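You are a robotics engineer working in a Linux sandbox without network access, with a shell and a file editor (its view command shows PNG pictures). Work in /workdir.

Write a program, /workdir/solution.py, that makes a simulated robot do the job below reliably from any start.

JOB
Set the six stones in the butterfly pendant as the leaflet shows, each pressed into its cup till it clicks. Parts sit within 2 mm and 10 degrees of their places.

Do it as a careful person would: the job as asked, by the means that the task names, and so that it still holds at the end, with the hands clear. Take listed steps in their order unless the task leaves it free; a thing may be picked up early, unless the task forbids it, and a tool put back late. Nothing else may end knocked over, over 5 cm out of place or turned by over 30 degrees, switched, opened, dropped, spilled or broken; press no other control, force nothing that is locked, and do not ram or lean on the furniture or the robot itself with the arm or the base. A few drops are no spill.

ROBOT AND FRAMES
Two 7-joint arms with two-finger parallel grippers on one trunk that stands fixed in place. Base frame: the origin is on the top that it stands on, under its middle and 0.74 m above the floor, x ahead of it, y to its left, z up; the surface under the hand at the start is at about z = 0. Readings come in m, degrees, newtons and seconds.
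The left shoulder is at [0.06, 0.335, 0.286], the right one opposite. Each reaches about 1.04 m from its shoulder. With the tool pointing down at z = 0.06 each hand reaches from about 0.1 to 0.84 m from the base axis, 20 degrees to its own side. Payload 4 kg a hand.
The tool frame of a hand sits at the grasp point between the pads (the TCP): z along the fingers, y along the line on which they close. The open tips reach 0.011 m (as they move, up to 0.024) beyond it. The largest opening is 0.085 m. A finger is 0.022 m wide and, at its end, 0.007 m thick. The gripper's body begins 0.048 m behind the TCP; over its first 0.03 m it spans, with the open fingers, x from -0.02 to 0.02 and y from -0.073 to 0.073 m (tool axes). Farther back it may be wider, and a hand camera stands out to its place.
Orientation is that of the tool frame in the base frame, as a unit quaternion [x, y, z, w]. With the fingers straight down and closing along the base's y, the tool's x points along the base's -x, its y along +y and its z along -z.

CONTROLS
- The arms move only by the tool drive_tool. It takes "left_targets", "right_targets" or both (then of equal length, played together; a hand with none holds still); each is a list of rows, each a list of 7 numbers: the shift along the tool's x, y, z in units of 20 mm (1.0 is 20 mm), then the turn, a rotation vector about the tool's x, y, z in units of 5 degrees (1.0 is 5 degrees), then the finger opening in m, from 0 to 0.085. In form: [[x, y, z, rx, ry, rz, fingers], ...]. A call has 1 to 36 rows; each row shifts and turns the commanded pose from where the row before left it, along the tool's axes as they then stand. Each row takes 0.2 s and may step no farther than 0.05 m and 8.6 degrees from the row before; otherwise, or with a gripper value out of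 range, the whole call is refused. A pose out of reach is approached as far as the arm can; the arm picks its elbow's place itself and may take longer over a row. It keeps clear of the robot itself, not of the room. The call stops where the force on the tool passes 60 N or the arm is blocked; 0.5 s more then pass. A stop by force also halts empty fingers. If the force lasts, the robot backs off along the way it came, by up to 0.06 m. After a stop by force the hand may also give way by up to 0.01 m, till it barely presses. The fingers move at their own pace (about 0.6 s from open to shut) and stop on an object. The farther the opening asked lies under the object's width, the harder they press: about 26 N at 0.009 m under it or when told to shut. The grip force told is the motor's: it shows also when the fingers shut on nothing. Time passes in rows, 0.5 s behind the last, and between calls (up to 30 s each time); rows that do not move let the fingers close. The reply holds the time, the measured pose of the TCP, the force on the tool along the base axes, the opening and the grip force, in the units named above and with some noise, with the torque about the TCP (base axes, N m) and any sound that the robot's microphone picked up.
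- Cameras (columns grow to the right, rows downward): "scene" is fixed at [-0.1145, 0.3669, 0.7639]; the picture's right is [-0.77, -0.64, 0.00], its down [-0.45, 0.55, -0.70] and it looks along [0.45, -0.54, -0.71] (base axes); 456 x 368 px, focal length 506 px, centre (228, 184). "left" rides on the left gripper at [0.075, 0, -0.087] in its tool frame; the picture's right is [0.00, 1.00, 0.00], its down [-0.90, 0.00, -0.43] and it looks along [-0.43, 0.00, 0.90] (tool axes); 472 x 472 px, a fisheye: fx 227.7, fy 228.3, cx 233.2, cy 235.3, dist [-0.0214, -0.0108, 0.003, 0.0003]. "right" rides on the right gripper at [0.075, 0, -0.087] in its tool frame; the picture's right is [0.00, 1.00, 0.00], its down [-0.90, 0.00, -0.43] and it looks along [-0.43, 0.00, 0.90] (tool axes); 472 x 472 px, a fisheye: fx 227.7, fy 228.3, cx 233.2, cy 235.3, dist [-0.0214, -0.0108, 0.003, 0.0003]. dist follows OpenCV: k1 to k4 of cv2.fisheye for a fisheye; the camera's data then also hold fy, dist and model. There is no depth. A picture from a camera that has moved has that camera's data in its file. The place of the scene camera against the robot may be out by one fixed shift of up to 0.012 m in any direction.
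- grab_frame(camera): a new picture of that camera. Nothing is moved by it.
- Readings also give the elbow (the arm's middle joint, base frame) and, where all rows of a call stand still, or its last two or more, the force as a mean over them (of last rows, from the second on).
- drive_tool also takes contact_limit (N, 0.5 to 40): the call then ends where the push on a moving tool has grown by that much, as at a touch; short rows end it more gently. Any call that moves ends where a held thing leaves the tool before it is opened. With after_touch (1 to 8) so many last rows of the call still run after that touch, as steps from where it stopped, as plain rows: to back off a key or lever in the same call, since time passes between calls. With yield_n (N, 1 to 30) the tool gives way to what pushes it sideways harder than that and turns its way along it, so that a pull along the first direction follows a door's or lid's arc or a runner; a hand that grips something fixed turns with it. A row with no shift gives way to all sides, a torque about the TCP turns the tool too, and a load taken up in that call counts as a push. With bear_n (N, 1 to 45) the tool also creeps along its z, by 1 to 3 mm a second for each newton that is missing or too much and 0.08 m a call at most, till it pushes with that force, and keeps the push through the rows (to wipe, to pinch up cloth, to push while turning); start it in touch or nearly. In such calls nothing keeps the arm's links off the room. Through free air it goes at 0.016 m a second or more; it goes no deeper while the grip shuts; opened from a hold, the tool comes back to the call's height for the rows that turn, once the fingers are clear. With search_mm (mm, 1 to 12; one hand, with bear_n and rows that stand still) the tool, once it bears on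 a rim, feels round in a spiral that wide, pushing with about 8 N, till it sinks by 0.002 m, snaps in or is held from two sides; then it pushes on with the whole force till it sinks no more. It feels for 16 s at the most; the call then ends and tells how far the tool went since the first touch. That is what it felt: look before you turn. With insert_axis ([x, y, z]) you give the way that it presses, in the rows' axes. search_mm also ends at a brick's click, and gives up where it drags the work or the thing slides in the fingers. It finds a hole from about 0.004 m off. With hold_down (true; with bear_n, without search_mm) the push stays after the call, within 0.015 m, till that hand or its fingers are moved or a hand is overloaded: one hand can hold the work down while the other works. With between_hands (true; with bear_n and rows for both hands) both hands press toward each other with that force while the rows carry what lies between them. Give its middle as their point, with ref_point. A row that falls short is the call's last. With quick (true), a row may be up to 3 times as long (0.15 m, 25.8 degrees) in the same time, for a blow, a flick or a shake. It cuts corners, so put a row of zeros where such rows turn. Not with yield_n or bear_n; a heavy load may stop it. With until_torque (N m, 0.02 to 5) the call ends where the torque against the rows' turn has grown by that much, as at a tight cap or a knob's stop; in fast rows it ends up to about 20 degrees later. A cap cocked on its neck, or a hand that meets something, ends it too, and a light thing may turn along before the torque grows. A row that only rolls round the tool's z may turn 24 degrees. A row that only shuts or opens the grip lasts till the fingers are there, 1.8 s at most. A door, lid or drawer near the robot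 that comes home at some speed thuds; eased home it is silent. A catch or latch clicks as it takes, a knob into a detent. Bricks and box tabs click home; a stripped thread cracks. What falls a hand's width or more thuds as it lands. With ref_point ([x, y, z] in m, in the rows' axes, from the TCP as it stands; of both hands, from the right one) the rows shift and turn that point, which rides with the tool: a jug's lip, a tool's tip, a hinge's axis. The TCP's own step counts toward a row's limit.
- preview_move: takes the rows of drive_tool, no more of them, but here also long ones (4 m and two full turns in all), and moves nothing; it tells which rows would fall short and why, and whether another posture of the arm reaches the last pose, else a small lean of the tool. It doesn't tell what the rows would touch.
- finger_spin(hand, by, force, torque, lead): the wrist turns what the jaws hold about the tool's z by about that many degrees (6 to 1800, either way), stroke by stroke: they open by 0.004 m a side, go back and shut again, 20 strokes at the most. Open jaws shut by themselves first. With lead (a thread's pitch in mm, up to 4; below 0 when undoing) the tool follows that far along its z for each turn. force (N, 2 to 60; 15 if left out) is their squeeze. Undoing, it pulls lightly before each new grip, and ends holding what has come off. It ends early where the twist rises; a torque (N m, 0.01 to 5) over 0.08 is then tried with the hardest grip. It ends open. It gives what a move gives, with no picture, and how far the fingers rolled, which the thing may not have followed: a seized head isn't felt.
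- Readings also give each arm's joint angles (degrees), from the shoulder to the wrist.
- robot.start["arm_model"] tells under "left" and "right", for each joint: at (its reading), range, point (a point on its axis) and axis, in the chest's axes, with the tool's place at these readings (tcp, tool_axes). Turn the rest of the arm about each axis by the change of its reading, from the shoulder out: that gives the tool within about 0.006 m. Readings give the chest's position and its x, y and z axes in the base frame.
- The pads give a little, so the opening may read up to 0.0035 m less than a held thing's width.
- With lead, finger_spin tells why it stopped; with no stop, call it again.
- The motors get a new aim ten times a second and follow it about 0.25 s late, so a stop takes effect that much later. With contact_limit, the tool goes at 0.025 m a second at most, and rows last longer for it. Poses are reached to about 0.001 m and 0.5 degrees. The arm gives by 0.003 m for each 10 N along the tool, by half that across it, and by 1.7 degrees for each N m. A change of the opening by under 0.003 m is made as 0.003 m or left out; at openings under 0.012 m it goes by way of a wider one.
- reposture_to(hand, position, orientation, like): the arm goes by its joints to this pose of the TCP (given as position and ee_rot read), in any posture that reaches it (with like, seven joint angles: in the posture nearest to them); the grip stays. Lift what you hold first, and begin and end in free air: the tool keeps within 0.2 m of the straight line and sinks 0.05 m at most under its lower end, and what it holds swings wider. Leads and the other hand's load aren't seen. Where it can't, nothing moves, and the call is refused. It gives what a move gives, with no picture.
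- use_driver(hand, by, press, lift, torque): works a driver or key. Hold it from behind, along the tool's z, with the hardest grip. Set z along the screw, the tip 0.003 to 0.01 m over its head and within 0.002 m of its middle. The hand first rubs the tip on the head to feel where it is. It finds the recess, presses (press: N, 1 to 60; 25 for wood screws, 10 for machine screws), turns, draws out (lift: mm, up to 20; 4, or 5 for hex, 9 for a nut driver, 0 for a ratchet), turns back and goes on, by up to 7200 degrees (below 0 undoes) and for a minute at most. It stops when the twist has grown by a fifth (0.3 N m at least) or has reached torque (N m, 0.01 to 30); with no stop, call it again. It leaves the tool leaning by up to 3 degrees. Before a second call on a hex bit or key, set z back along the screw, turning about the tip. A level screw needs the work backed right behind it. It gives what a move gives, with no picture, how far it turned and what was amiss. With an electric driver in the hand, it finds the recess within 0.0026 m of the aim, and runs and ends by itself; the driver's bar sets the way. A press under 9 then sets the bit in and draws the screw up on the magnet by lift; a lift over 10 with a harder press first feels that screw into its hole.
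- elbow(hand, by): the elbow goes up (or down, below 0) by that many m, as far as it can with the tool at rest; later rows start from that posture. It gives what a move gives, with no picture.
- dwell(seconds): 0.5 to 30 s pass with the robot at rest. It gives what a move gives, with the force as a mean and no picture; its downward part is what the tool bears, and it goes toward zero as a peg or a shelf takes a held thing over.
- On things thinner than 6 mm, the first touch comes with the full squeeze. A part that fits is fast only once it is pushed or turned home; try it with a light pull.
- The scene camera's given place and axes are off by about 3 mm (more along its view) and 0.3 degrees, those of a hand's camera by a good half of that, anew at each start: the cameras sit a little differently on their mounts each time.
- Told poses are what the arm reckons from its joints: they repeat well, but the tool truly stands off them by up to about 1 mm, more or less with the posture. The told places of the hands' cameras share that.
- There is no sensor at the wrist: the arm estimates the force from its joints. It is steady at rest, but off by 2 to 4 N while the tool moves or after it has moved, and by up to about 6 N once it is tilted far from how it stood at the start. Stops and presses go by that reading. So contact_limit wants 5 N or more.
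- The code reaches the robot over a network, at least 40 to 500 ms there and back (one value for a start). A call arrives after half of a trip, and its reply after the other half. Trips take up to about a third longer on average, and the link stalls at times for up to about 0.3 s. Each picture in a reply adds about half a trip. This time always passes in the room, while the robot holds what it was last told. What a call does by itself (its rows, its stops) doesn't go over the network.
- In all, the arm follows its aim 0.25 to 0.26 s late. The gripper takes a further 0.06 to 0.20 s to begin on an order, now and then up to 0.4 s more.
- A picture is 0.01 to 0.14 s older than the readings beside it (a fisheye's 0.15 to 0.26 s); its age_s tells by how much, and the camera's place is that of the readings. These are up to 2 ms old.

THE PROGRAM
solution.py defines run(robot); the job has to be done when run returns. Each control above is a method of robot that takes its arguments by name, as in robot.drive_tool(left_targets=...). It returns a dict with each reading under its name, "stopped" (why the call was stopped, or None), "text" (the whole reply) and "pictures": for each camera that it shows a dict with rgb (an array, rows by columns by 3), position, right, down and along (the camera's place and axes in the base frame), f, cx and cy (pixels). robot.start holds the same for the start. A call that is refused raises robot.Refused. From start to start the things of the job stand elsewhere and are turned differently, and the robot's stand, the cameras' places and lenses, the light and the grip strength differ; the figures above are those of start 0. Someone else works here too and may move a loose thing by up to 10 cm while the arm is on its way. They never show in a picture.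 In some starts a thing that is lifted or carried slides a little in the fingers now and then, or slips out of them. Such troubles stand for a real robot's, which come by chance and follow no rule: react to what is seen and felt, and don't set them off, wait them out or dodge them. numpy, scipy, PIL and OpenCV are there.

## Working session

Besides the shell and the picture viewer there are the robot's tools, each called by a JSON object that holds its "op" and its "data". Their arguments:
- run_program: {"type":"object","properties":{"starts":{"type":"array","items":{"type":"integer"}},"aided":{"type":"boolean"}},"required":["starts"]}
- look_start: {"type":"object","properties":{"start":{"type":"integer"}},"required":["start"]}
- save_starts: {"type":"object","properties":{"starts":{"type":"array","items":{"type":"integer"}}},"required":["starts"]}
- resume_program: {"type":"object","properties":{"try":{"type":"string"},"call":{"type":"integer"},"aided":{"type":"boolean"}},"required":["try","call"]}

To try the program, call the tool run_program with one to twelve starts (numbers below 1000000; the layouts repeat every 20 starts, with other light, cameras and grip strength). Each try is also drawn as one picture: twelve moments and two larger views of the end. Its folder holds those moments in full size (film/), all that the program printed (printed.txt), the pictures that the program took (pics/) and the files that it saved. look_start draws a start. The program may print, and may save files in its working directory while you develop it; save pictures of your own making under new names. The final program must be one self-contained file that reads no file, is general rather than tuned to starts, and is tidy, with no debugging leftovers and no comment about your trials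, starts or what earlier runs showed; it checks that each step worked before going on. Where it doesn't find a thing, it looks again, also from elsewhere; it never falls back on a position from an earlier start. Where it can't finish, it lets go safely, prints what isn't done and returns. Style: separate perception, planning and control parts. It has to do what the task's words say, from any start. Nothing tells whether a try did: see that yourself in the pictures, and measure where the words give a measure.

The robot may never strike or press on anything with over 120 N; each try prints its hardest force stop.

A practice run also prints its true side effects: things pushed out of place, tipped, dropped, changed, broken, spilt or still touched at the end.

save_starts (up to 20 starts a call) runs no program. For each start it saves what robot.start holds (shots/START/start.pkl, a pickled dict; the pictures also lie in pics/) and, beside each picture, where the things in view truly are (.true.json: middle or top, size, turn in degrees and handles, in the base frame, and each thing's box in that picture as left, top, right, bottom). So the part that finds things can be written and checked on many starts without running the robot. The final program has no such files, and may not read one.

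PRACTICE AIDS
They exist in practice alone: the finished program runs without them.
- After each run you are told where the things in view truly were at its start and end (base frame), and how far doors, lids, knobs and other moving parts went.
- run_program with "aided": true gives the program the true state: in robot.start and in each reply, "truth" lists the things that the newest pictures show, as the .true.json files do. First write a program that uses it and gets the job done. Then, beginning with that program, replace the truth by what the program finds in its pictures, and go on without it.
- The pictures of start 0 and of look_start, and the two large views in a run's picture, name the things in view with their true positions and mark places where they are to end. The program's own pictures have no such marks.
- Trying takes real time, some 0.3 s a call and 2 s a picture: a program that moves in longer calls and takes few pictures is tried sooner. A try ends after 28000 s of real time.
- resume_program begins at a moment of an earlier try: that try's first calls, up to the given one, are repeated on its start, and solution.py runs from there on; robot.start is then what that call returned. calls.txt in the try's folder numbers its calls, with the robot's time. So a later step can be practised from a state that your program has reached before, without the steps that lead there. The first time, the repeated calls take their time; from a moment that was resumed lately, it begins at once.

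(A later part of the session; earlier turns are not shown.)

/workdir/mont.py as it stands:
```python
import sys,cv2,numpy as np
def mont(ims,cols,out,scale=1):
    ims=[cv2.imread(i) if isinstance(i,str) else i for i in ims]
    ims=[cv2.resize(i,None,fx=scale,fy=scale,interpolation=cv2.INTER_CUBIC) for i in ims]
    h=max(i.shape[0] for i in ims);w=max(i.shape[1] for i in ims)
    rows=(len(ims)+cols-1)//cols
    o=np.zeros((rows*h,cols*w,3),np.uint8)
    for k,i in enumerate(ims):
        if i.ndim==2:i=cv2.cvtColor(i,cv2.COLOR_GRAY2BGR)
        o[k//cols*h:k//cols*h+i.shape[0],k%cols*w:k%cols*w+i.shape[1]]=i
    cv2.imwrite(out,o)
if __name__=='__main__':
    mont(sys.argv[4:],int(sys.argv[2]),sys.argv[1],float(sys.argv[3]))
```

View /workdir/v/a.png

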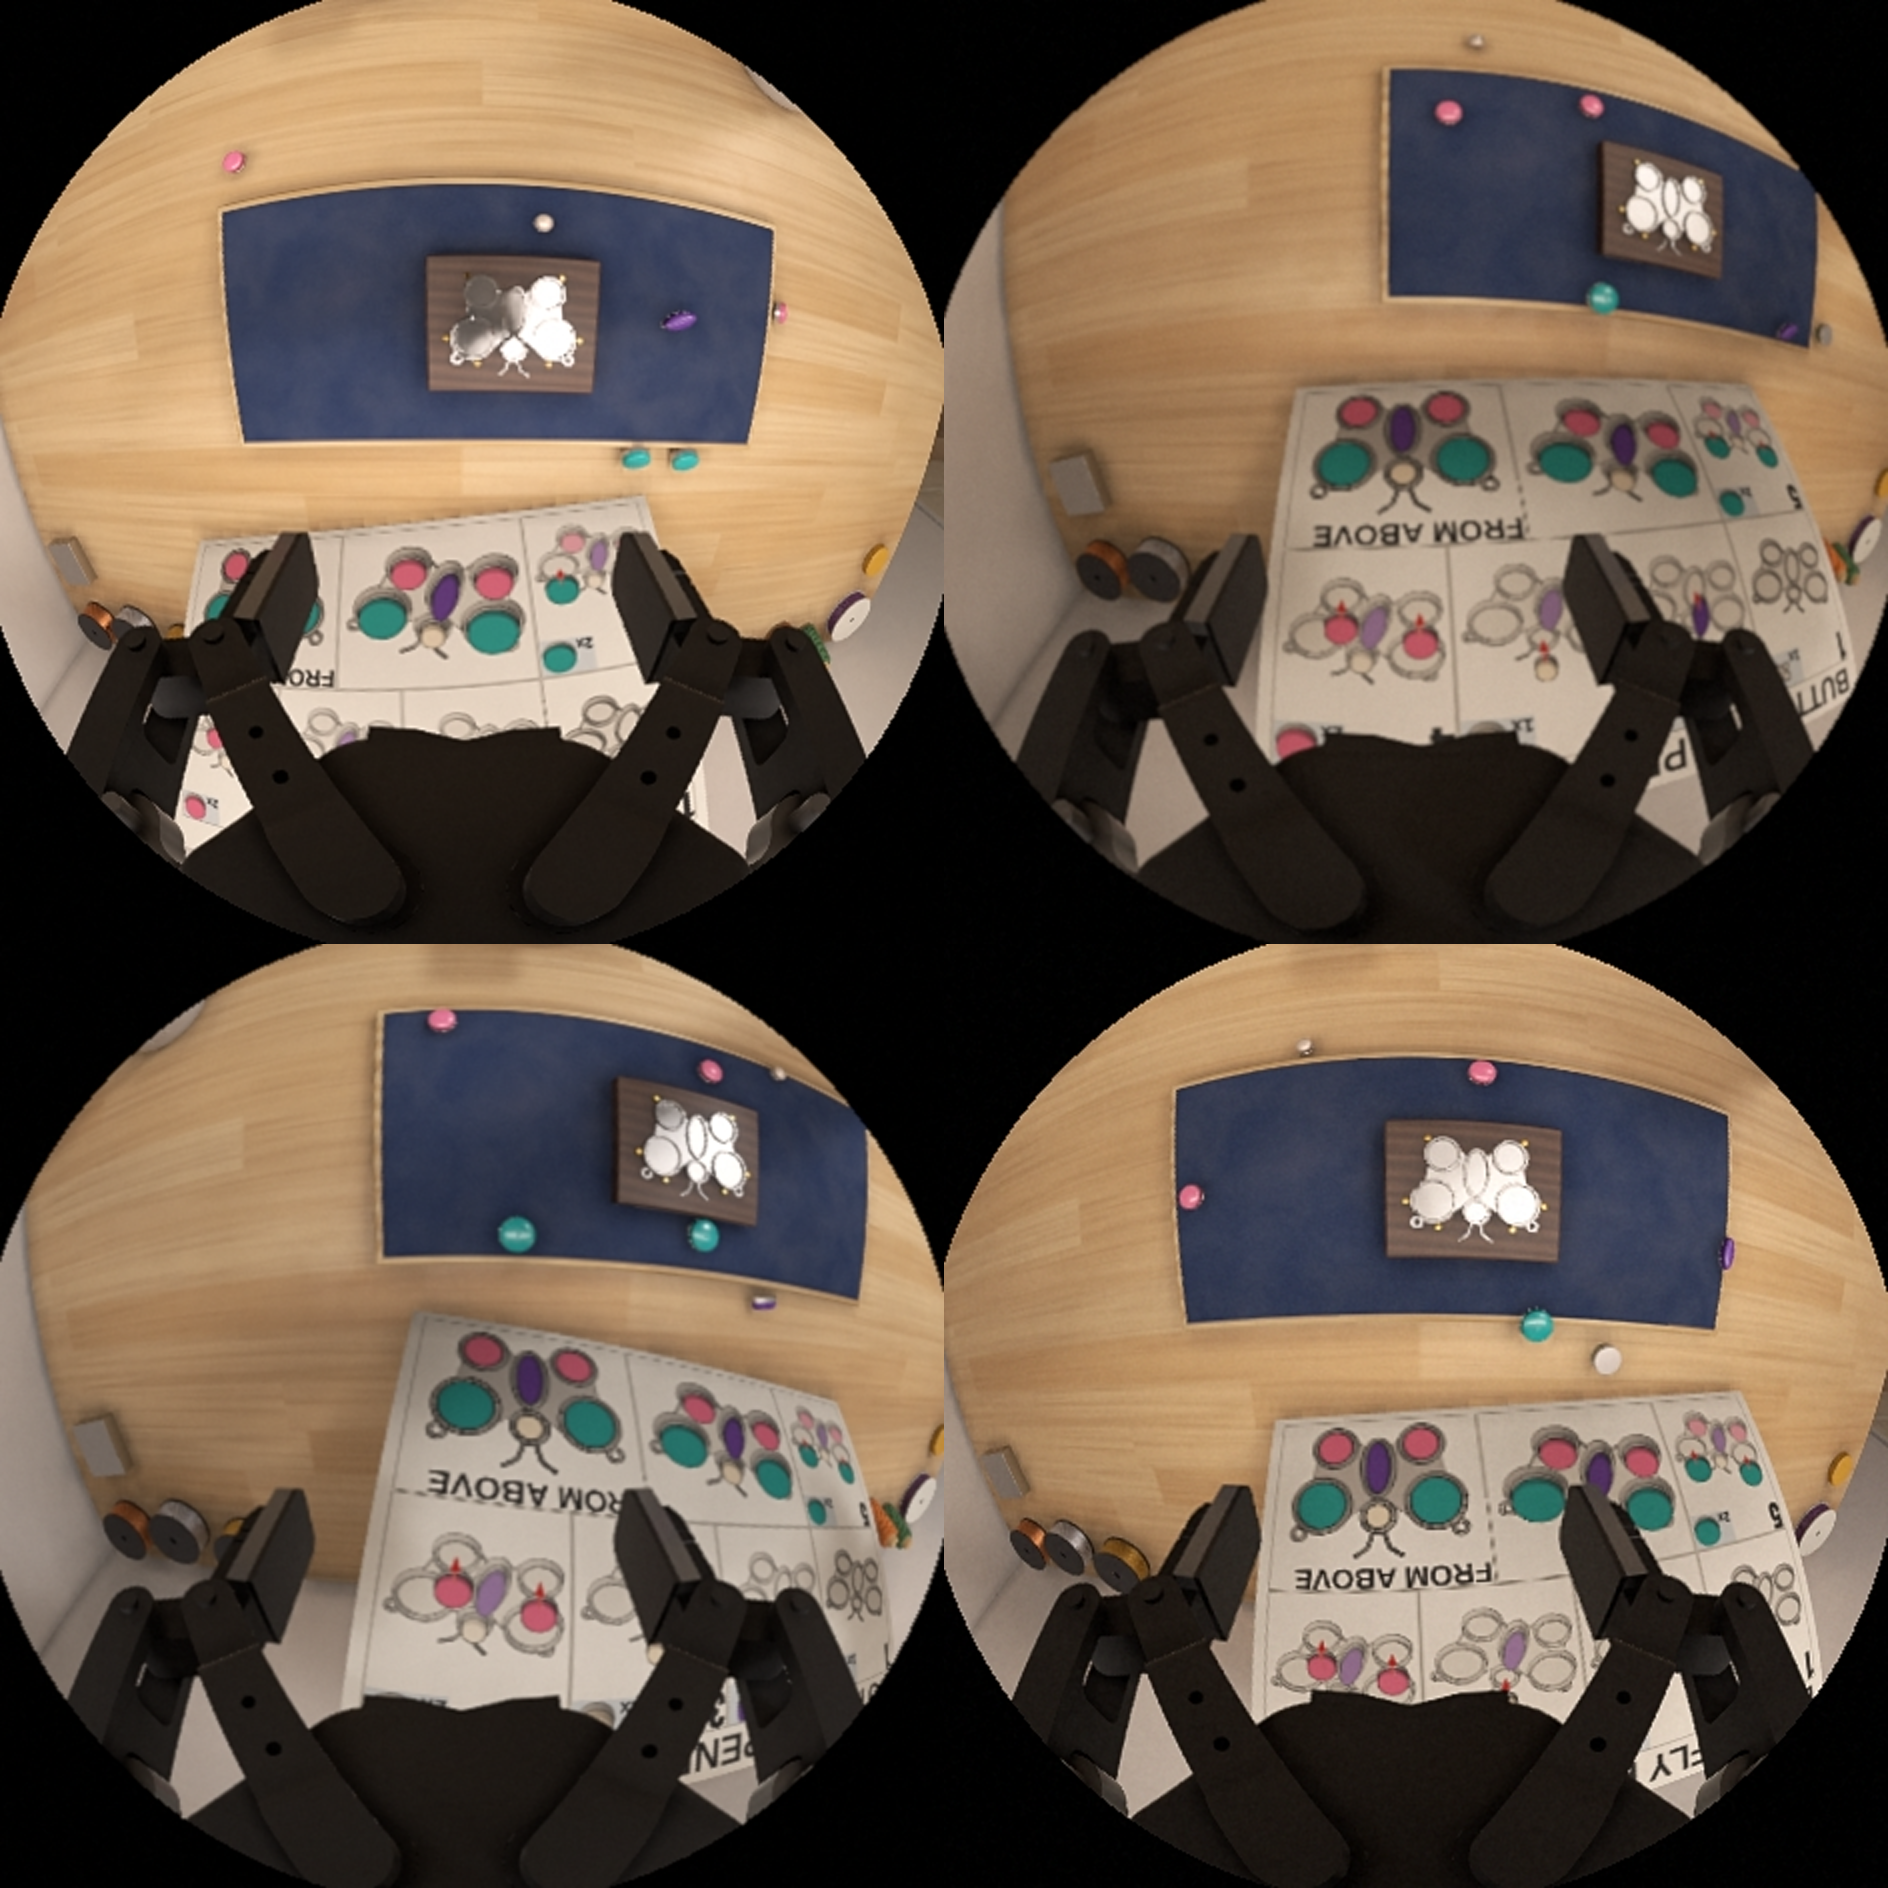

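View /workdir/v/b.png

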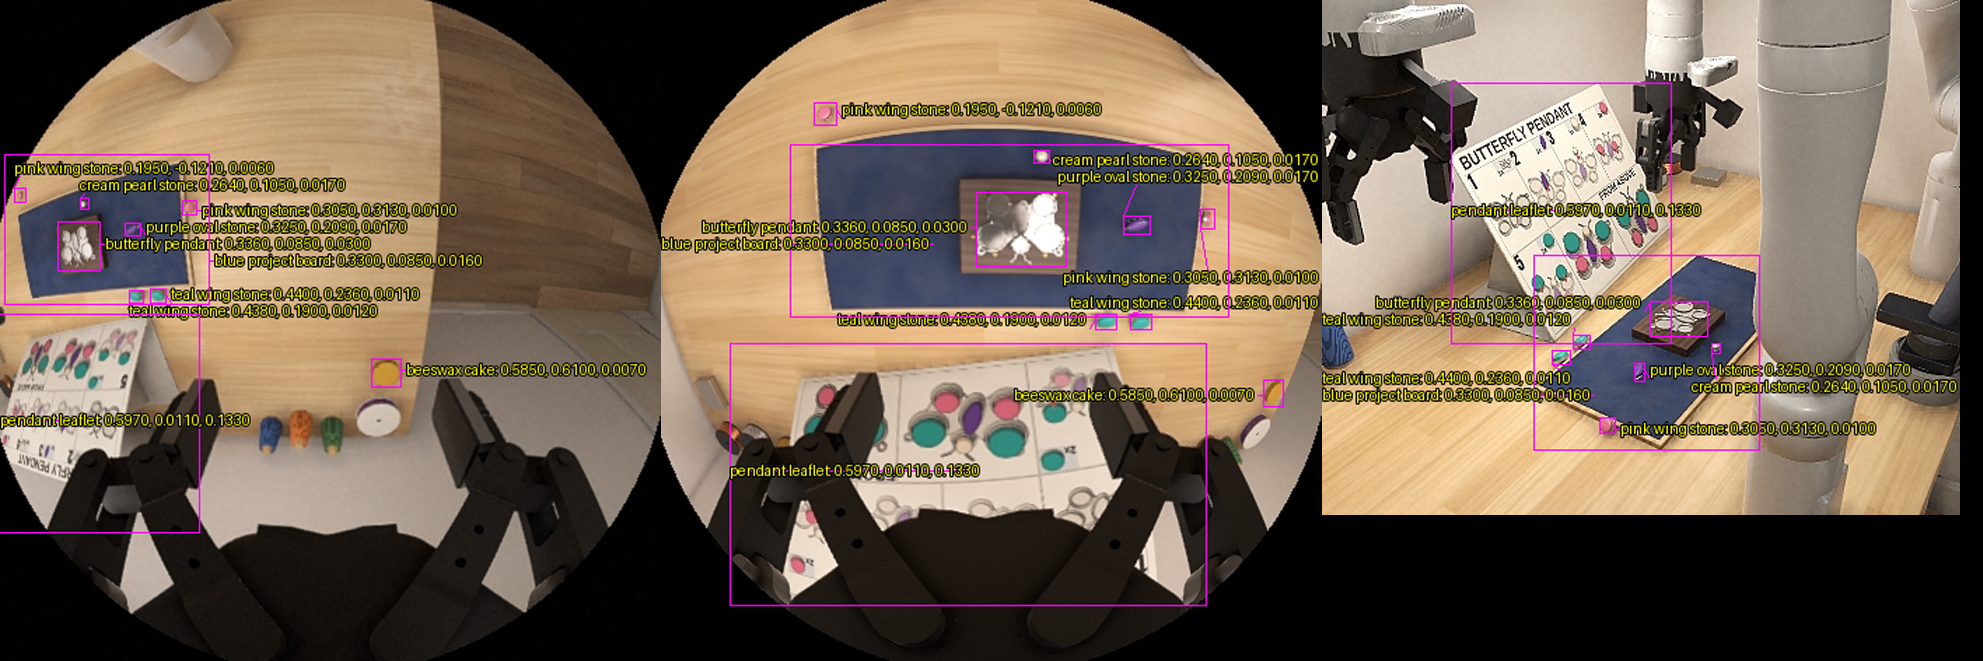

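```bash
cd /workdir; cat > base.py <<'E'
import numpy as np, cv2, pickle, time
from scipy.spatial.transform import Rotation as Rot
np.set_printoptions(precision=4,suppress=True,linewidth=200)
DOWN=np.diag([-1.,1,-1])
def Rz(a): return Rot.from_euler('z',a,degrees=True).as_matrix()
def Rax(ax,a): 
    ax=np.array(ax,float); return Rot.from_rotvec(ax/np.linalg.norm(ax)*np.radians(a)).as_matrix()
class A:
    def __init__(s,robot):
        s.r=robot; s.last=robot.start; s.n=0
        s.w={h:robot.start[h+'_width'] for h in('left','right')}
        s.truth=robot.start.get('truth')
    def pose(s,h): return np.array(s.last[h+'_position']),Rot.from_quat(s.last[h+'_ee_rot']).as_matrix()
    def rows(s,p0,R0,p,R,w,step=0.03,astep=8,n=None):
        rv=Rot.from_matrix(R0.T@R).as_rotvec()
        if n is None: n=max(1,int(np.ceil(max(np.linalg.norm(p-p0)/step,np.degrees(np.linalg.norm(rv))/astep))))
        out=[]
        for i in range(n):
            Ri=R0@Rot.from_rotvec(rv*i/n).as_matrix()
            out.append([float(x) for x in [*(Ri.T@(p-p0)/n/0.02),*(np.degrees(rv)/n/5),w]])
        return out
    def drive(s,h,rows,**k):
        for i in range(0,len(rows),36):
            s.last=s.r.drive_tool(**{h+'_targets':rows[i:i+36]},**k)
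            if s.last.get('truth'): s.truth=s.last['truth']
            if s.last['stopped']: print('STOP',s.last['stopped']);break
        return s.last
    def move(s,h,p,R=None,w=None,step=0.03,n=None,**k):
        p0,R0=s.pose(h)
        if R is None:R=R0
        if w is not None: s.w[h]=w
        r=s.drive(h,s.rows(p0,R0,np.array(p,float),R,min(s.w[h],0.085),step,n=n),**k)
        p1,R1=s.pose(h)
        print('move',h,np.array(p),'err',(p1-p)*1000,np.degrees(Rot.from_matrix(R1@R.T).as_rotvec()),'w',r[h+'_width'],'F',r[h+'_force'],'t',r['t'],list(r.get('pictures',{})))
        return r
    def snap(s,c,name=None):
        r=s.r.grab_frame(camera=c)
        if r.get('truth'): s.truth=r['truth']
        s.n+=1
        pickle.dump(r,open(f'snap_{s.n:03d}_{name or c}.pkl','wb'))
        return r
    def things(s,name): return [t for t in s.truth if name in t['name']]
E
cat > ex.py <<'E'
def run(robot):
    a=A(robot)
    print(dir(robot))
    print(type(a.truth), a.truth)
    P=np.array([0.336,0.085,0.03])
    h='right'
    r=a.move(h,[0.33,0.085,0.24],DOWN)
    print(r['text']); print(r.keys())
    r=a.snap(h); print(r['text']); print(r.keys())
    a.move(h,[0.34,0.085,0.12],DOWN); a.snap(h)
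    a.move(h,[0.36,0.085,0.075],DOWN); a.snap(h)
    a.move(h,[0.336,0.085,0.075],DOWN,w=0.03); a.snap(h)
    a.move(h,[0.336,0.085,0.075],DOWN,w=0.0,n=4); a.snap(h)
    a.move(h,[0.336,0.085,0.09],DOWN,w=0.085,n=4)
    a.move(h,[0.336,0.209,0.09],DOWN)
    a.move(h,[0.336,0.209,0.05],DOWN); a.snap(h)
    a.move(h,[0.43,0.21,0.05],DOWN); a.snap(h)
    a.move(h,[0.3,0.105,0.09],DOWN)
    a.move(h,[0.264,0.105,0.05],DOWN); a.snap(h)
    a.move(h,[0.25,0.05,0.2],DOWN)
    a.move(h,[0.3,0.02,0.2],Rax([0,1,0],-40)@DOWN); r=a.snap(h)
    print(r.get('truth'))
E
cat base.py ex.py > solution.py
```

```text
(no output)
```

{"op": "run_program", "data": {"starts": [4], "aided": true}}

```text
start 4: the program ran to its end; ended at 22 s after 22 calls; force stops 0; side effects: none; picture: runs/003_start4/film.png
truly, at the start (base frame, m): purple oval stone middle [0.325, 0.209, 0.017], turned 21.0 degrees; cream pearl stone middle [0.264, 0.105, 0.017], turned -81.0 degrees; teal wing stone middle [0.438, 0.19, 0.012], turned 54.0 degrees; teal wing stone middle [0.44, 0.236, 0.011], turned 178.0 degrees; pink wing stone middle [0.305, 0.313, 0.01], turned 71.0 degrees; pink wing stone middle [0.195, -0.121, 0.006], turned -146.0 degrees; butterfly pendant middle [0.336, 0.085, 0.03], turned -90.0 degrees; blue project board middle [0.33, 0.085, 0.016], turned -90.0 degrees; pendant leaflet middle [0.597, 0.011, 0.133], turned -83.0 degrees; beeswax cake middle [0.585, 0.61, 0.007], turned 90.0 degrees
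truly, at the end (base frame, m): purple oval stone middle [0.325, 0.209, 0.017], turned 21.0 degrees; cream pearl stone middle [0.264, 0.105, 0.017], turned -81.0 degrees; teal wing stone middle [0.438, 0.19, 0.012], turned 54.0 degrees; teal wing stone middle [0.44, 0.236, 0.011], turned 178.0 degrees; pink wing stone middle [0.305, 0.313, 0.01], turned 71.0 degrees; pink wing stone middle [0.195, -0.121, 0.006], turned -146.0 degrees; butterfly pendant middle [0.336, 0.085, 0.03], turned -90.0 degrees; blue project board middle [0.33, 0.085, 0.016], turned -90.0 degrees; pendant leaflet middle [0.597, 0.011, 0.133], turned -83.0 degrees; beeswax cake middle [0.585, 0.61, 0.007], turned 90.0 degrees
 6.0 []
move right [0.336 0.085 0.075] err [-0.6 -0.3 -1. ] [-0.2292  0.2292  0.1146] w 0.0 F [0.8, 0.6, 0.3] t 7.8 []
move right [0.336 0.085 0.09 ] err [ 0.5 -0.1  0.3] [0.4584 0.     0.    ] w 0.0853 F [-0.4, 0.1, 0.2] t 9.6 []
move right [0.336 0.209 0.09 ] err [-0.1  0.  -0.2] [-0.1146 -0.1146 -0.1146] w 0.0853 F [-0.6, -0.9, 0.8] t 11.4 []
move right [0.336 0.209 0.05 ] err [0.  0.4 0.4] [ 0.     -0.2292 -0.2292] w 0.0853 F [0.6, 0.8, 1.9] t 12.5 []
move right [0.43 0.21 0.05] err [ 0.7  0.  -1.1] [0.1146 0.6875 0.    ] w 0.0853 F [-2.1, -0.1, 0.5] t 14.3 []
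move right [0.3   0.105 0.09 ] err [-0.7 -0.7  0.3] [ 0.1146 -0.3438  0.2292] w 0.0853 F [-0.1, 0.9, 1.0] t 16.6 []
move right [0.264 0.105 0.05 ] err [-0.1  0.1 -0.6] [-0.2292 -0.2292  0.2292] w 0.0853 F [-0.2, -0.3, 0.6] t 17.6 []
move right [0.25 0.05 0.2 ] err [ 0.4 -0.3  0.4] [ 0.      0.3438 -0.3438] w 0.0853 F [-0.8, 0.2, -0.2] t 19.8 []
move right [0.3  0.02 0.2 ] err [0.9 1.  0.2] [ 0.0392  0.2297 -0.1077] w 0.0853 F [-1.3, 0.9, 0.7] t 21.7 []
[{'name': 'purple oval stone', 'centre': [0.325, 0.209, 0.017], 'size': [0.012, 0.028, 0.011], 'yaw': 21.0, 'tilt': 0, 'foot_top_z': [0.011, 0.022]}, {'name': 'cream pearl stone', 'centre': [0.264, 0.105, 0.017], 'size': [0.012, 0.012, 0.011], 'yaw': -81.0, 'tilt': 0, 'foot_top_z': [0.011, 0.022]}, {'name': 'teal wing stone', 'centre': [0.438, 0.19, 0.012], 'size': [0.024, 0.024, 0.011], 'yaw': 54.0, 'tilt': 39, 'foot_top_z': [-0.004, 0.027]}, {'name': 'teal wing stone', 'centre': [0.44, 0.236, 0.011], 'size': [0.024, 0.024, 0.011], 'yaw': 178.0, 'tilt': 35, 'foot_top_z': [-0.001, 0.023]}, {'name': 'pink wing stone', 'centre': [0.305, 0.313, 0.01], 'size': [0.018, 0.018, 0.011], 'yaw': 71.0, 'tilt': 54, 'foot_top_z': [-0.002, 0.022]}, {'name': 'pink wing stone', 'centre': [0.195, -0.121, 0.006], 'size': [0.018, 0.018, 0.011], 'yaw': -146.0, 'tilt': 0, 'foot_top_z': [0.0, 0.011]}, {'name': 'butterfly pendant', 'centre': [0.336, 0.085, 0.03], 'size': [0.084, 0.07, 0.006], 'yaw': -90.0, 'tilt': 0, 'foot_top_z': [0.027, 0.033]}, {'name': 'blue project board', 'centre': [0.33, 0.085, 0.016], 'size': [0.44, 0.2, 0.031], 'yaw': -90.0, 'tilt': 0, 'foot_top_z': [0.0, 0.031]}, {'name': 'pendant leaflet', 'centre': [0.597, 0.011, 0.133], 'size': [0.42, 0.193, 0.265], 'yaw': -83.0, 'tilt': 0, 'foot_top_z': [0.0, 0.265]}, {'name': 'beeswax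 cake', 'centre': [0.585, 0.61, 0.007], 'size': [0.048, 0.048, 0.014], 'yaw': 90.0, 'tilt': 0, 'foot_top_z': [0.0, 0.014]}]
```

```bash
cd /workdir; ls -R runs/003_start4 | head -60; cut -c1-400 runs/003_start4/printed.txt | head -70; cat runs/003_start4/calls.txt | cut -c1-200
```

```text
runs/003_start4:
calls.txt
film
film.png
pics
printed.txt
snap_001_right.pkl
snap_002_right.pkl
snap_003_right.pkl
snap_004_right.pkl
snap_005_right.pkl
snap_006_right.pkl
snap_007_right.pkl
snap_008_right.pkl
snap_009_right.pkl
solution.py

runs/003_start4/film:
00_0s.png
01_0s.png
02_6s.png
03_6s.png
04_11s.png
05_11s.png
06_17s.png
07_17s.png
08_22s.png
09_22s.png
10_22s.png
11_22s.png

runs/003_start4/pics:
000_left.json
000_left.png
000_right.json
000_right.png
000_scene.json
000_scene.png
002_right.json
002_right.png
004_right.json
004_right.png
006_right.json
006_right.png
009_right.json
009_right.png
011_right.json
011_right.png
016_right.json
016_right.png
018_right.json
018_right.png
022_right.json
022_right.png
026_right.json
026_right.png
['Refused', '__class__', '__copy__', '__deepcopy__', '__delattr__', '__dict__', '__dir__', '__doc__', '__eq__', '__firstlineno__', '__format__', '__ge__', '__getattr__', '__getattribute__', '__getstate__', '__gt__', '__hash__', '__init__', '__init_subclass__', '__le__', '__lt__', '__module__', '__ne__', '__new__', '__reduce__', '__reduce_ex__', '__repr__', '__setattr__', '__sizeof__', '__static_at
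<class 'list'> [{'name': 'purple oval stone', 'centre': [0.325, 0.209, 0.017], 'size': [0.012, 0.028, 0.011], 'yaw': 21.0, 'tilt': 0, 'foot_top_z': [0.011, 0.022]}, {'name': 'cream pearl stone', 'centre': [0.264, 0.105, 0.017], 'size': [0.012, 0.012, 0.011], 'yaw': -81.0, 'tilt': 0, 'foot_top_z': [0.011, 0.022]}, {'name': 'teal wing stone', 'centre': [0.438, 0.19, 0.012], 'size': [0.024, 0.024, 0.
move right [0.33  0.085 0.24 ] err [-0.3  0.4 -0.2] [-0.1146 -0.1146  0.1146] w 0.0853 F [0.1, -0.8, -0.2] t 1.0 []
t: 1.0
left_position: [0.3641, 0.5107, 0.3671]
left_ee_rot: [0.0, 1.0, 0.0, 0.0]
left_force: [0.0, 0.0, 0.0]
left_torque: [0.0, -0.01, 0.0]
left_width: 0.0853
left_finger_force: 0.0
left_joint angles: [-6.8, 5.3, 27.1, 90.3, -2.4, 85.0, -146.0]
left_elbow: [0.1008, 0.341, 0.705]
right_position: [0.3297, 0.0854, 0.2398]
right_ee_rot: [-0.001, 1.0, -0.001, 0.001]
right_force: [0.1, -0.8, -0.2]
right_torque: [0.3, -0.08, 0.08]
right_width: 0.0853
right_finger_force: 0.1
right_joint angles: [56.0, 28.4, -1.4, 81.5, 0.9, 70.2, 122.5]
right_elbow: [0.176, -0.167, 0.656]
right joints allow a turn about the tool's z of: [350.0, -100.0]
chest position: [-0.0001, 0.0, 0.2859]
chest axes: [[1.0, 0.0, 0.0], [0.0, 1.0, 0.0], [0.0, 0.0, 1.0]]
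dict_keys(['stopped', 'text', 't', 'left_position', 'left_ee_rot', 'left_force', 'left_torque', 'left_width', 'left_finger_force', 'left_joint angles', 'left_elbow', 'right_position', 'right_ee_rot', 'right_force', 'right_torque', 'right_width', 'right_finger_force', 'right_joint angles', 'right_elbow', "right joints allow a turn about the tool's z of", 'chest position', 'chest axes', 'truth', 'pi
taken
dict_keys(['stopped', 'text', 'taken', 'truth', 'pictures'])
move right [0.34  0.085 0.12 ] err [-0.1 -0.2 -0.4] [-0.1146  0.1146  0.1146] w 0.0853 F [-0.3, 1.0, 1.7] t 3.0 []
move right [0.36  0.085 0.075] err [0.8 0.  0.1] [ 0.      0.     -0.3438] w 0.0853 F [-1.4, 0.0, 1.2] t 4.3 []
move right [0.336 0.085 0.075] err [-0.5 -0.1  0.6] [ 0.1146 -0.2292  0.1146] w 0.03 F [1.0, 0.6, -0.2] t 6.0 []
move right [0.336 0.085 0.075] err [-0.6 -0.3 -1. ] [-0.2292  0.2292  0.1146] w 0.0 F [0.8, 0.6, 0.3] t 7.8 []
move right [0.336 0.085 0.09 ] err [ 0.5 -0.1  0.3] [0.4584 0.     0.    ] w 0.0853 F [-0.4, 0.1, 0.2] t 9.6 []
move right [0.336 0.209 0.09 ] err [-0.1  0.  -0.2] [-0.1146 -0.1146 -0.1146] w 0.0853 F [-0.6, -0.9, 0.8] t 11.4 []
move right [0.336 0.209 0.05 ] err [0.  0.4 0.4] [ 0.     -0.2292 -0.2292] w 0.0853 F [0.6, 0.8, 1.9] t 12.5 []
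move right [0.43 0.21 0.05] err [ 0.7  0.  -1.1] [0.1146 0.6875 0.    ] w 0.0853 F [-2.1, -0.1, 0.5] t 14.3 []
move right [0.3   0.105 0.09 ] err [-0.7 -0.7  0.3] [ 0.1146 -0.3438  0.2292] w 0.0853 F [-0.1, 0.9, 1.0] t 16.6 []
move right [0.264 0.105 0.05 ] err [-0.1  0.1 -0.6] [-0.2292 -0.2292  0.2292] w 0.0853 F [-0.2, -0.3, 0.6] t 17.6 []
move right [0.25 0.05 0.2 ] err [ 0.4 -0.3  0.4] [ 0.      0.3438 -0.3438] w 0.0853 F [-0.8, 0.2, -0.2] t 19.8 []
move right [0.3  0.02 0.2 ] err [0.9 1.  0.2] [ 0.0392  0.2297 -0.1077] w 0.0853 F [-1.3, 0.9, 0.7] t 21.7 []
[{'name': 'purple oval stone', 'centre': [0.325, 0.209, 0.017], 'size': [0.012, 0.028, 0.011], 'yaw': 21.0, 'tilt': 0, 'foot_top_z': [0.011, 0.022]}, {'name': 'cream pearl stone', 'centre': [0.264, 0.105, 0.017], 'size': [0.012, 0.012, 0.011], 'yaw': -81.0, 'tilt': 0, 'foot_top_z': [0.011, 0.022]}, {'name': 'teal wing stone', 'centre': [0.438, 0.19, 0.012], 'size': [0.024, 0.024, 0.011], 'yaw': 54
1 1.0 s drive_tool
2 1.2 s grab_frame
3 3.0 s drive_tool
4 3.2 s grab_frame
5 4.3 s drive_tool
6 4.5 s grab_frame
7 6.0 s drive_tool
8 6.2 s grab_frame
9 7.8 s drive_tool
10 8.0 s grab_frame
11 9.6 s drive_tool
12 11.4 s drive_tool
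13 12.5 s drive_tool
14 12.7 s grab_frame
15 14.3 s drive_tool
16 14.6 s grab_frame
17 16.6 s drive_tool
18 17.6 s drive_tool
19 17.8 s grab_frame
20 19.8 s drive_tool
21 21.7 s drive_tool
22 21.9 s grab_frame
```

```bash
cd /workdir; cat > snaps.py <<'E'
import sys,pickle,glob,cv2,numpy as np
from mont import mont
def load(f):
    d=pickle.load(open(f,'rb'))
    return list(d['pictures'].values())[0] if 'pictures' in d else d
if __name__=='__main__':
    out,cols,scale,crop=sys.argv[1],int(sys.argv[2]),float(sys.argv[3]),eval(sys.argv[4])
    ims=[]
    for f in sys.argv[5:]:
        im=load(f)['rgb'][...,::-1].copy()
        if crop: im=im[crop[1]:crop[3],crop[0]:crop[2]].copy()
        im=cv2.resize(im,None,fx=scale,fy=scale,interpolation=cv2.INTER_CUBIC)
        cv2.putText(im,f.split('/')[-1][5:-4],(3,14),0,0.5,(0,255,255),1)
        ims.append(im)
    mont(ims,cols,out)
E
python3 snaps.py v/a.png 3 2 "(86,100,386,360)" runs/003_start4/snap_00[2-9]*.pkl; python3 -c "
from snaps import *
im=load('runs/003_start4/snap_009_right.pkl')['rgb'][::-1,::-1,::-1]
cv2.imwrite('v/b.png',cv2.resize(im,None,fx=2.4,fy=2.4,interpolation=cv2.INTER_CUBIC))"
```

```text
(no output)
```

View /workdir/v/a.png

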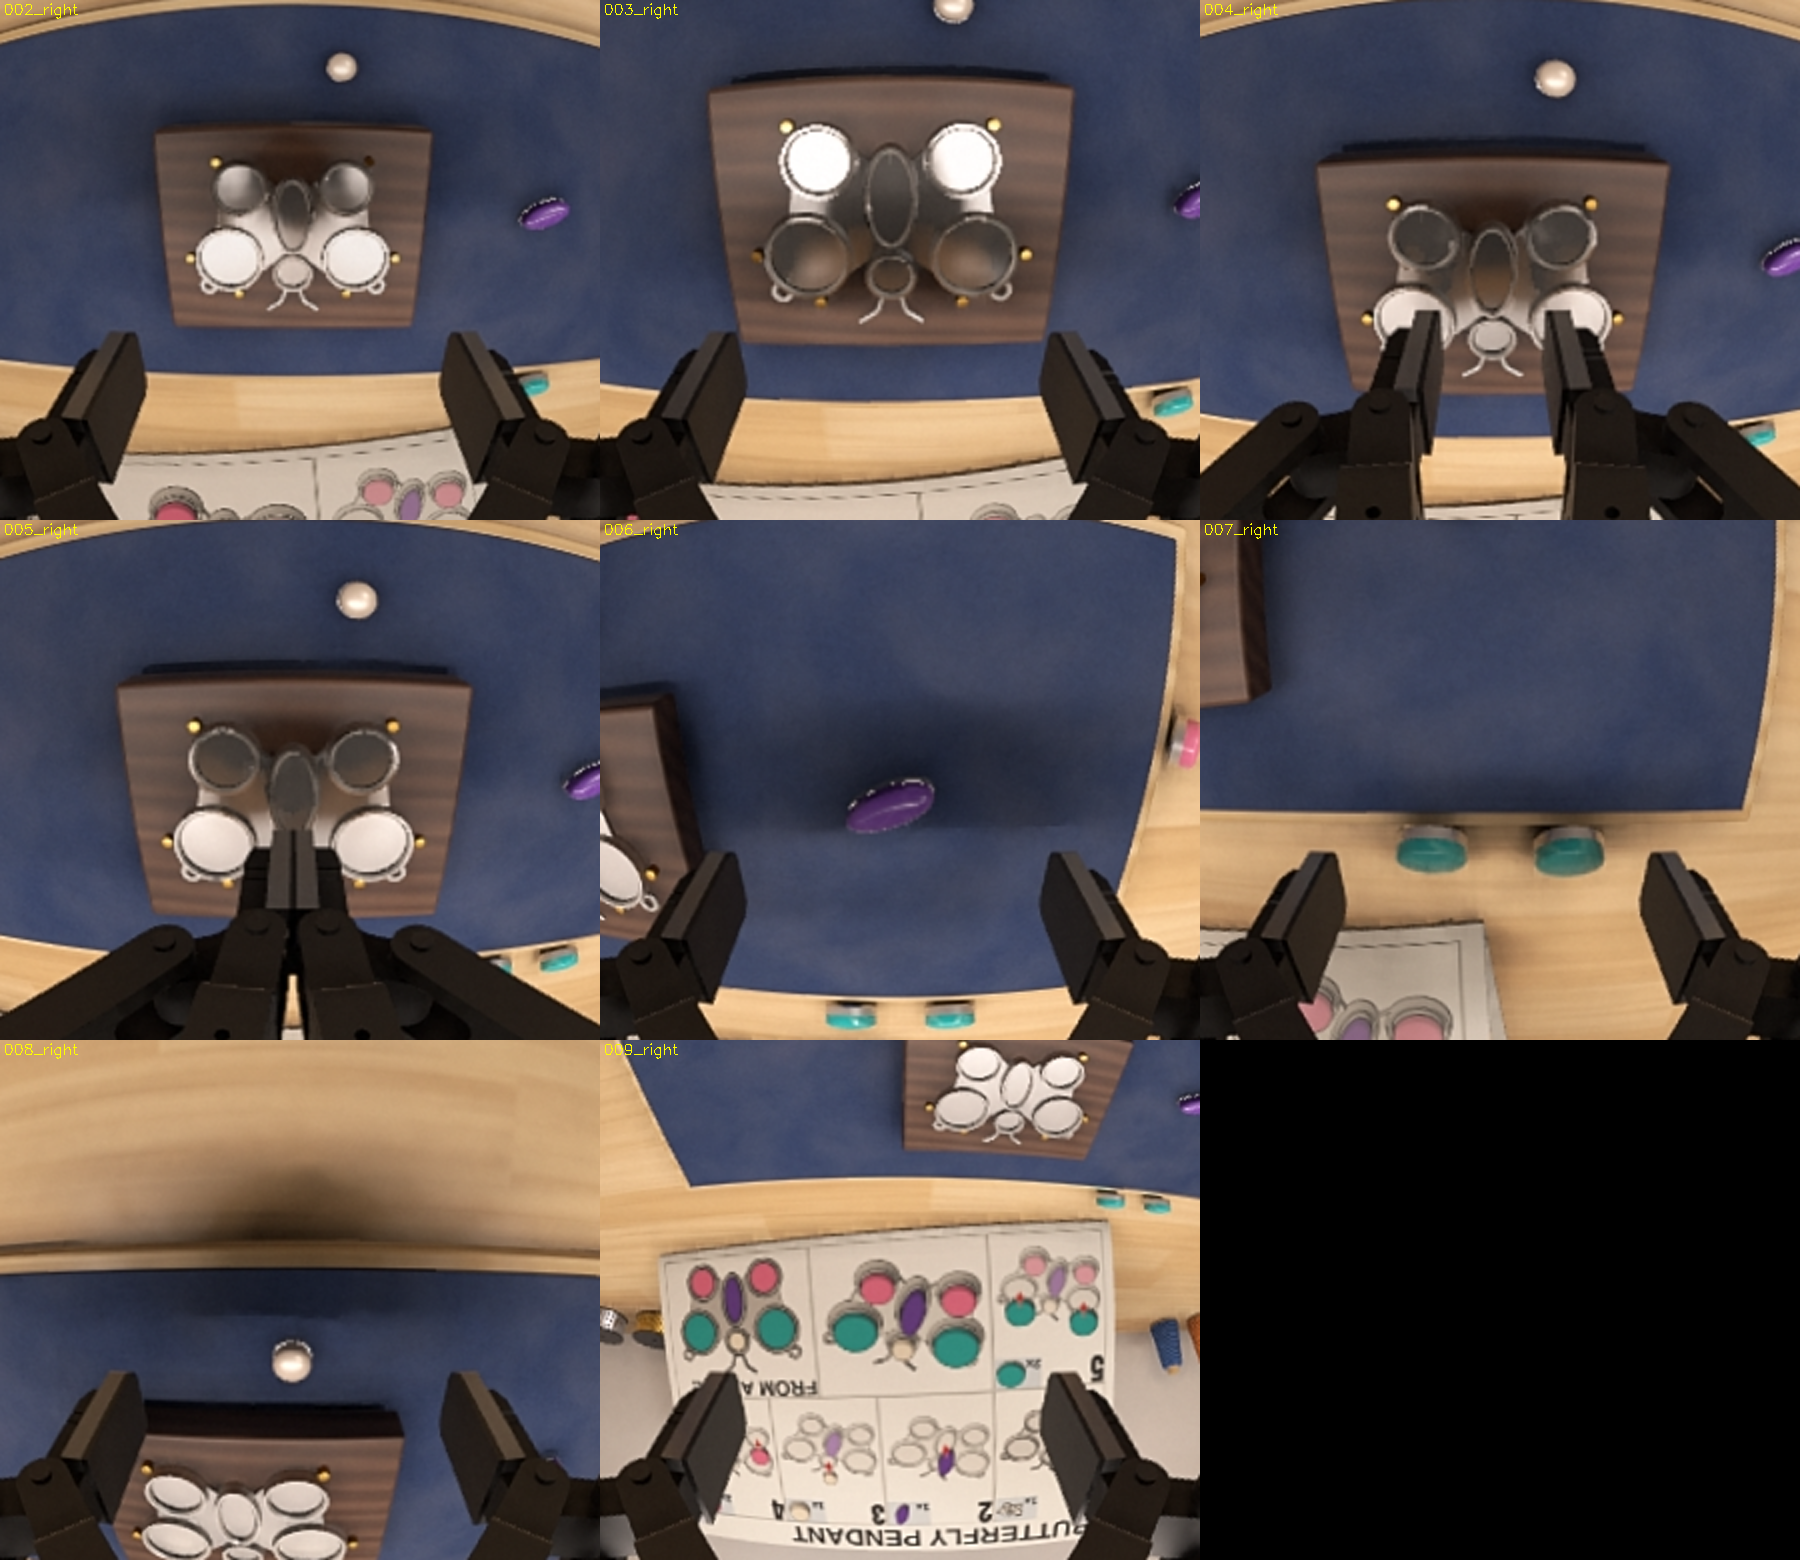

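View /workdir/v/b.png

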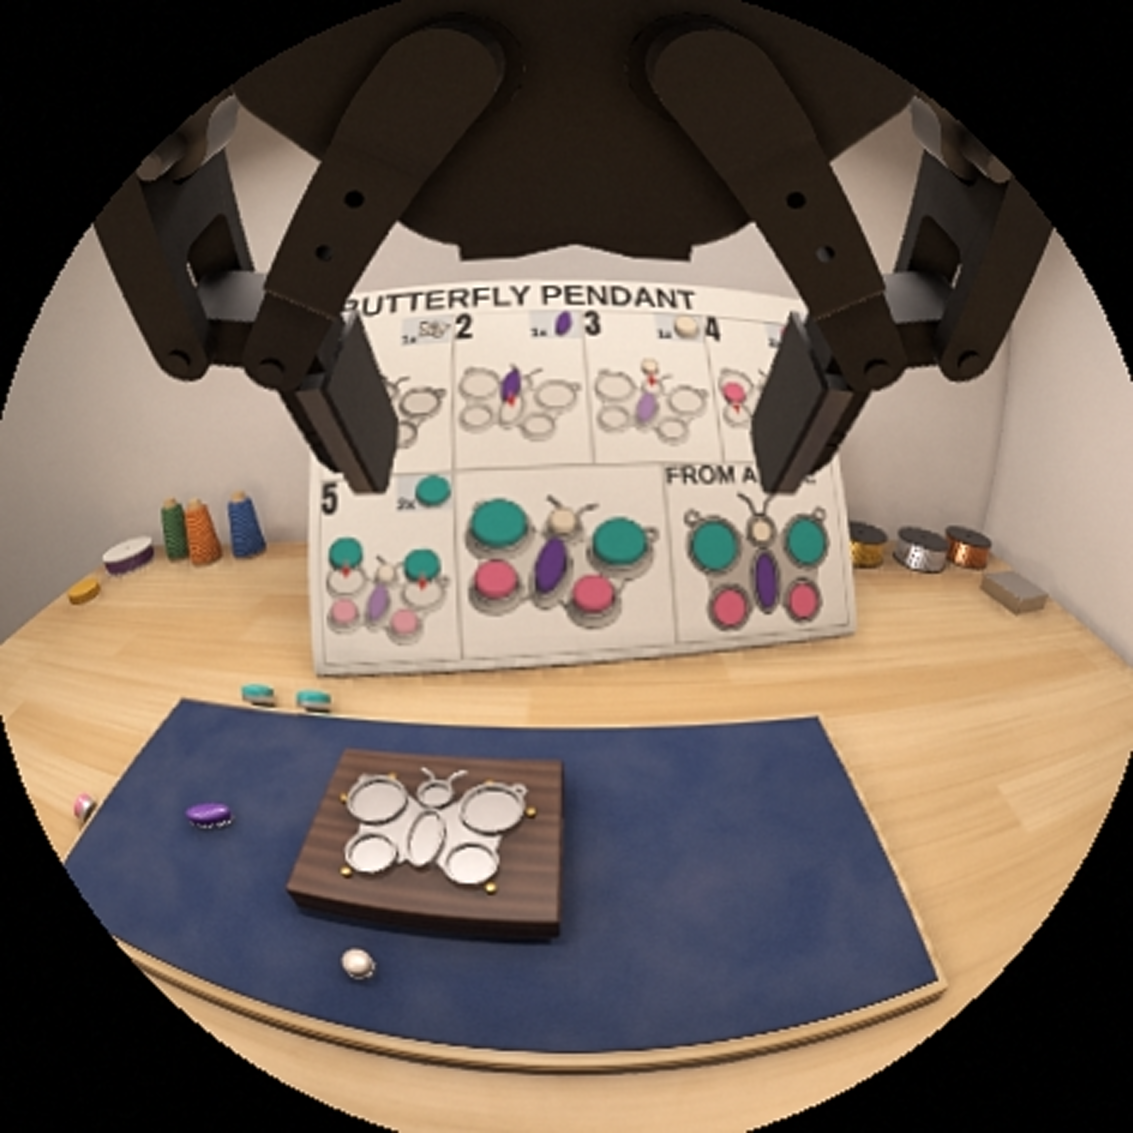

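View /workdir/runs/003_start4/film.png

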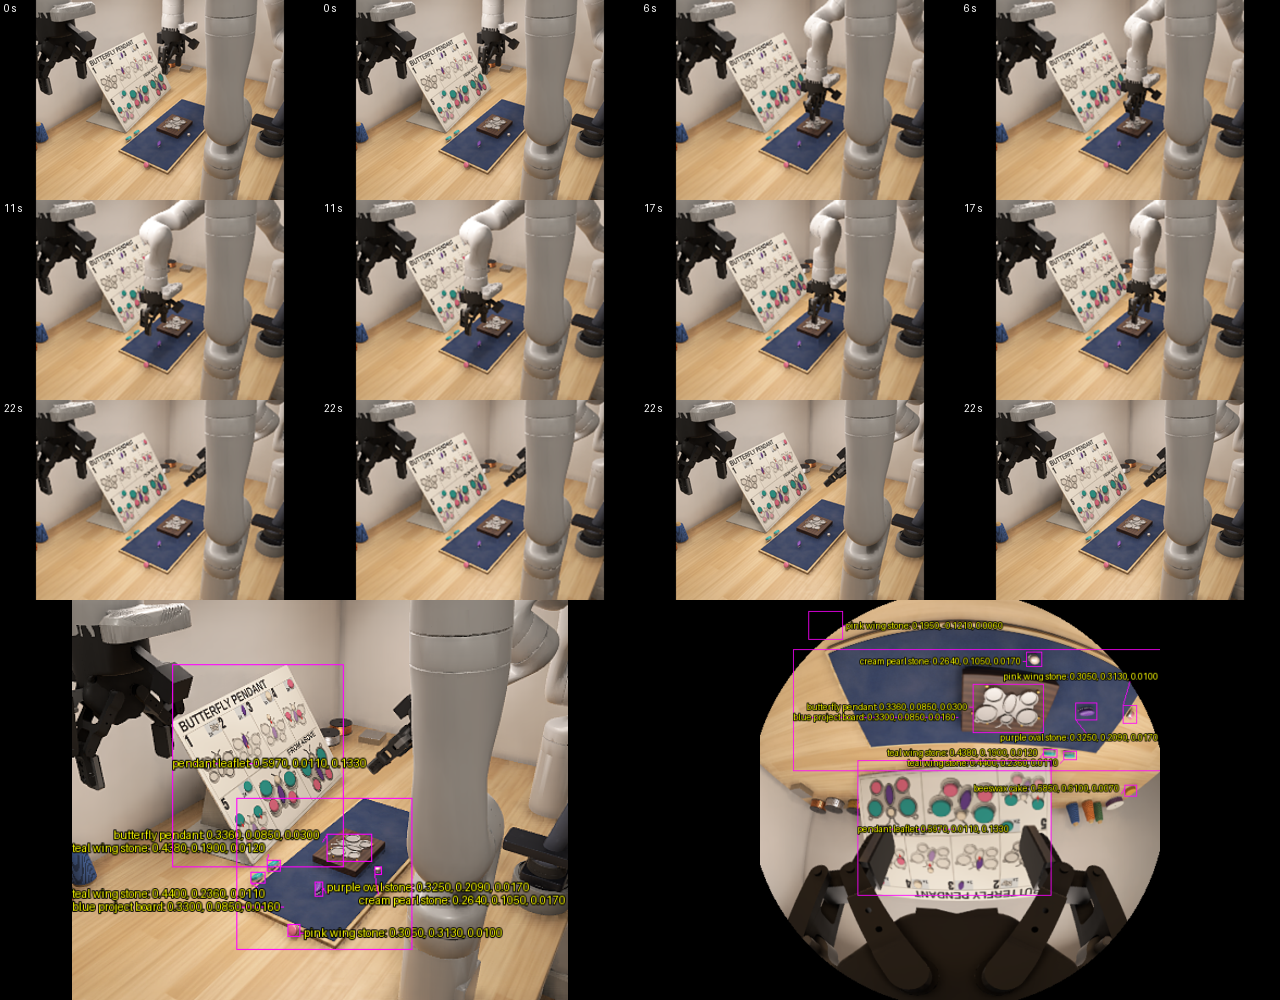

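```bash
cd /workdir; cat > geo.py <<'E'
import numpy as np,cv2,pickle
from snaps import load
from mont import mont
np.set_printoptions(precision=4,suppress=True,linewidth=200)
def axes(p):
    M=np.array([p['right'],p['down'],p['along']]);u,_,v=np.linalg.svd(M);return u@v
def proj(p,X):
    c=(np.asarray(X)-p['position'])@axes(p).T
    if 'dist' not in p: return np.stack([p['cx']+p['f']*c[...,0]/c[...,2],p['cy']+p['f']*c[...,1]/c[...,2]],-1)
    r=np.hypot(c[...,0],c[...,1])+1e-12;th=np.arctan2(r,c[...,2]);k=p['dist']
    td=th*(1+k[0]*th**2+k[1]*th**4+k[2]*th**6+k[3]*th**8)
    return np.stack([p['cx']+p['f']*td*c[...,0]/r,p['cy']+p['fy']*td*c[...,1]/r],-1)
def ortho(p,c,half,res):
    n=int(half/res);g=np.arange(-n,n+1)*res
    X=np.stack(np.broadcast_arrays(c[0]-g[:,None],c[1]-g[None,:],c[2]),-1)
    uv=proj(p,X).astype(np.float32)
    return cv2.remap(p['rgb'],uv[...,0],uv[...,1],cv2.INTER_CUBIC)
E
python3 -c "
from geo import *
ims=[]
for k in (2,3,5,9):
    p=load(f'runs/003_start4/snap_00{k}_right.pkl')
    o=ortho(p,[0.33,0.085,0.032],0.06,0.00015)[...,::-1].copy()
    for i in range(-6,7):
        for j in range(-6,7):
            cv2.circle(o,(int(400+i*66.667),int(400+j*66.667)),1+(i==0 and j==0)*2,(0,255,0),-1)
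    ims.append(o)
mont(ims,2,'v/a.png')
"
```

```text
(no output)
```

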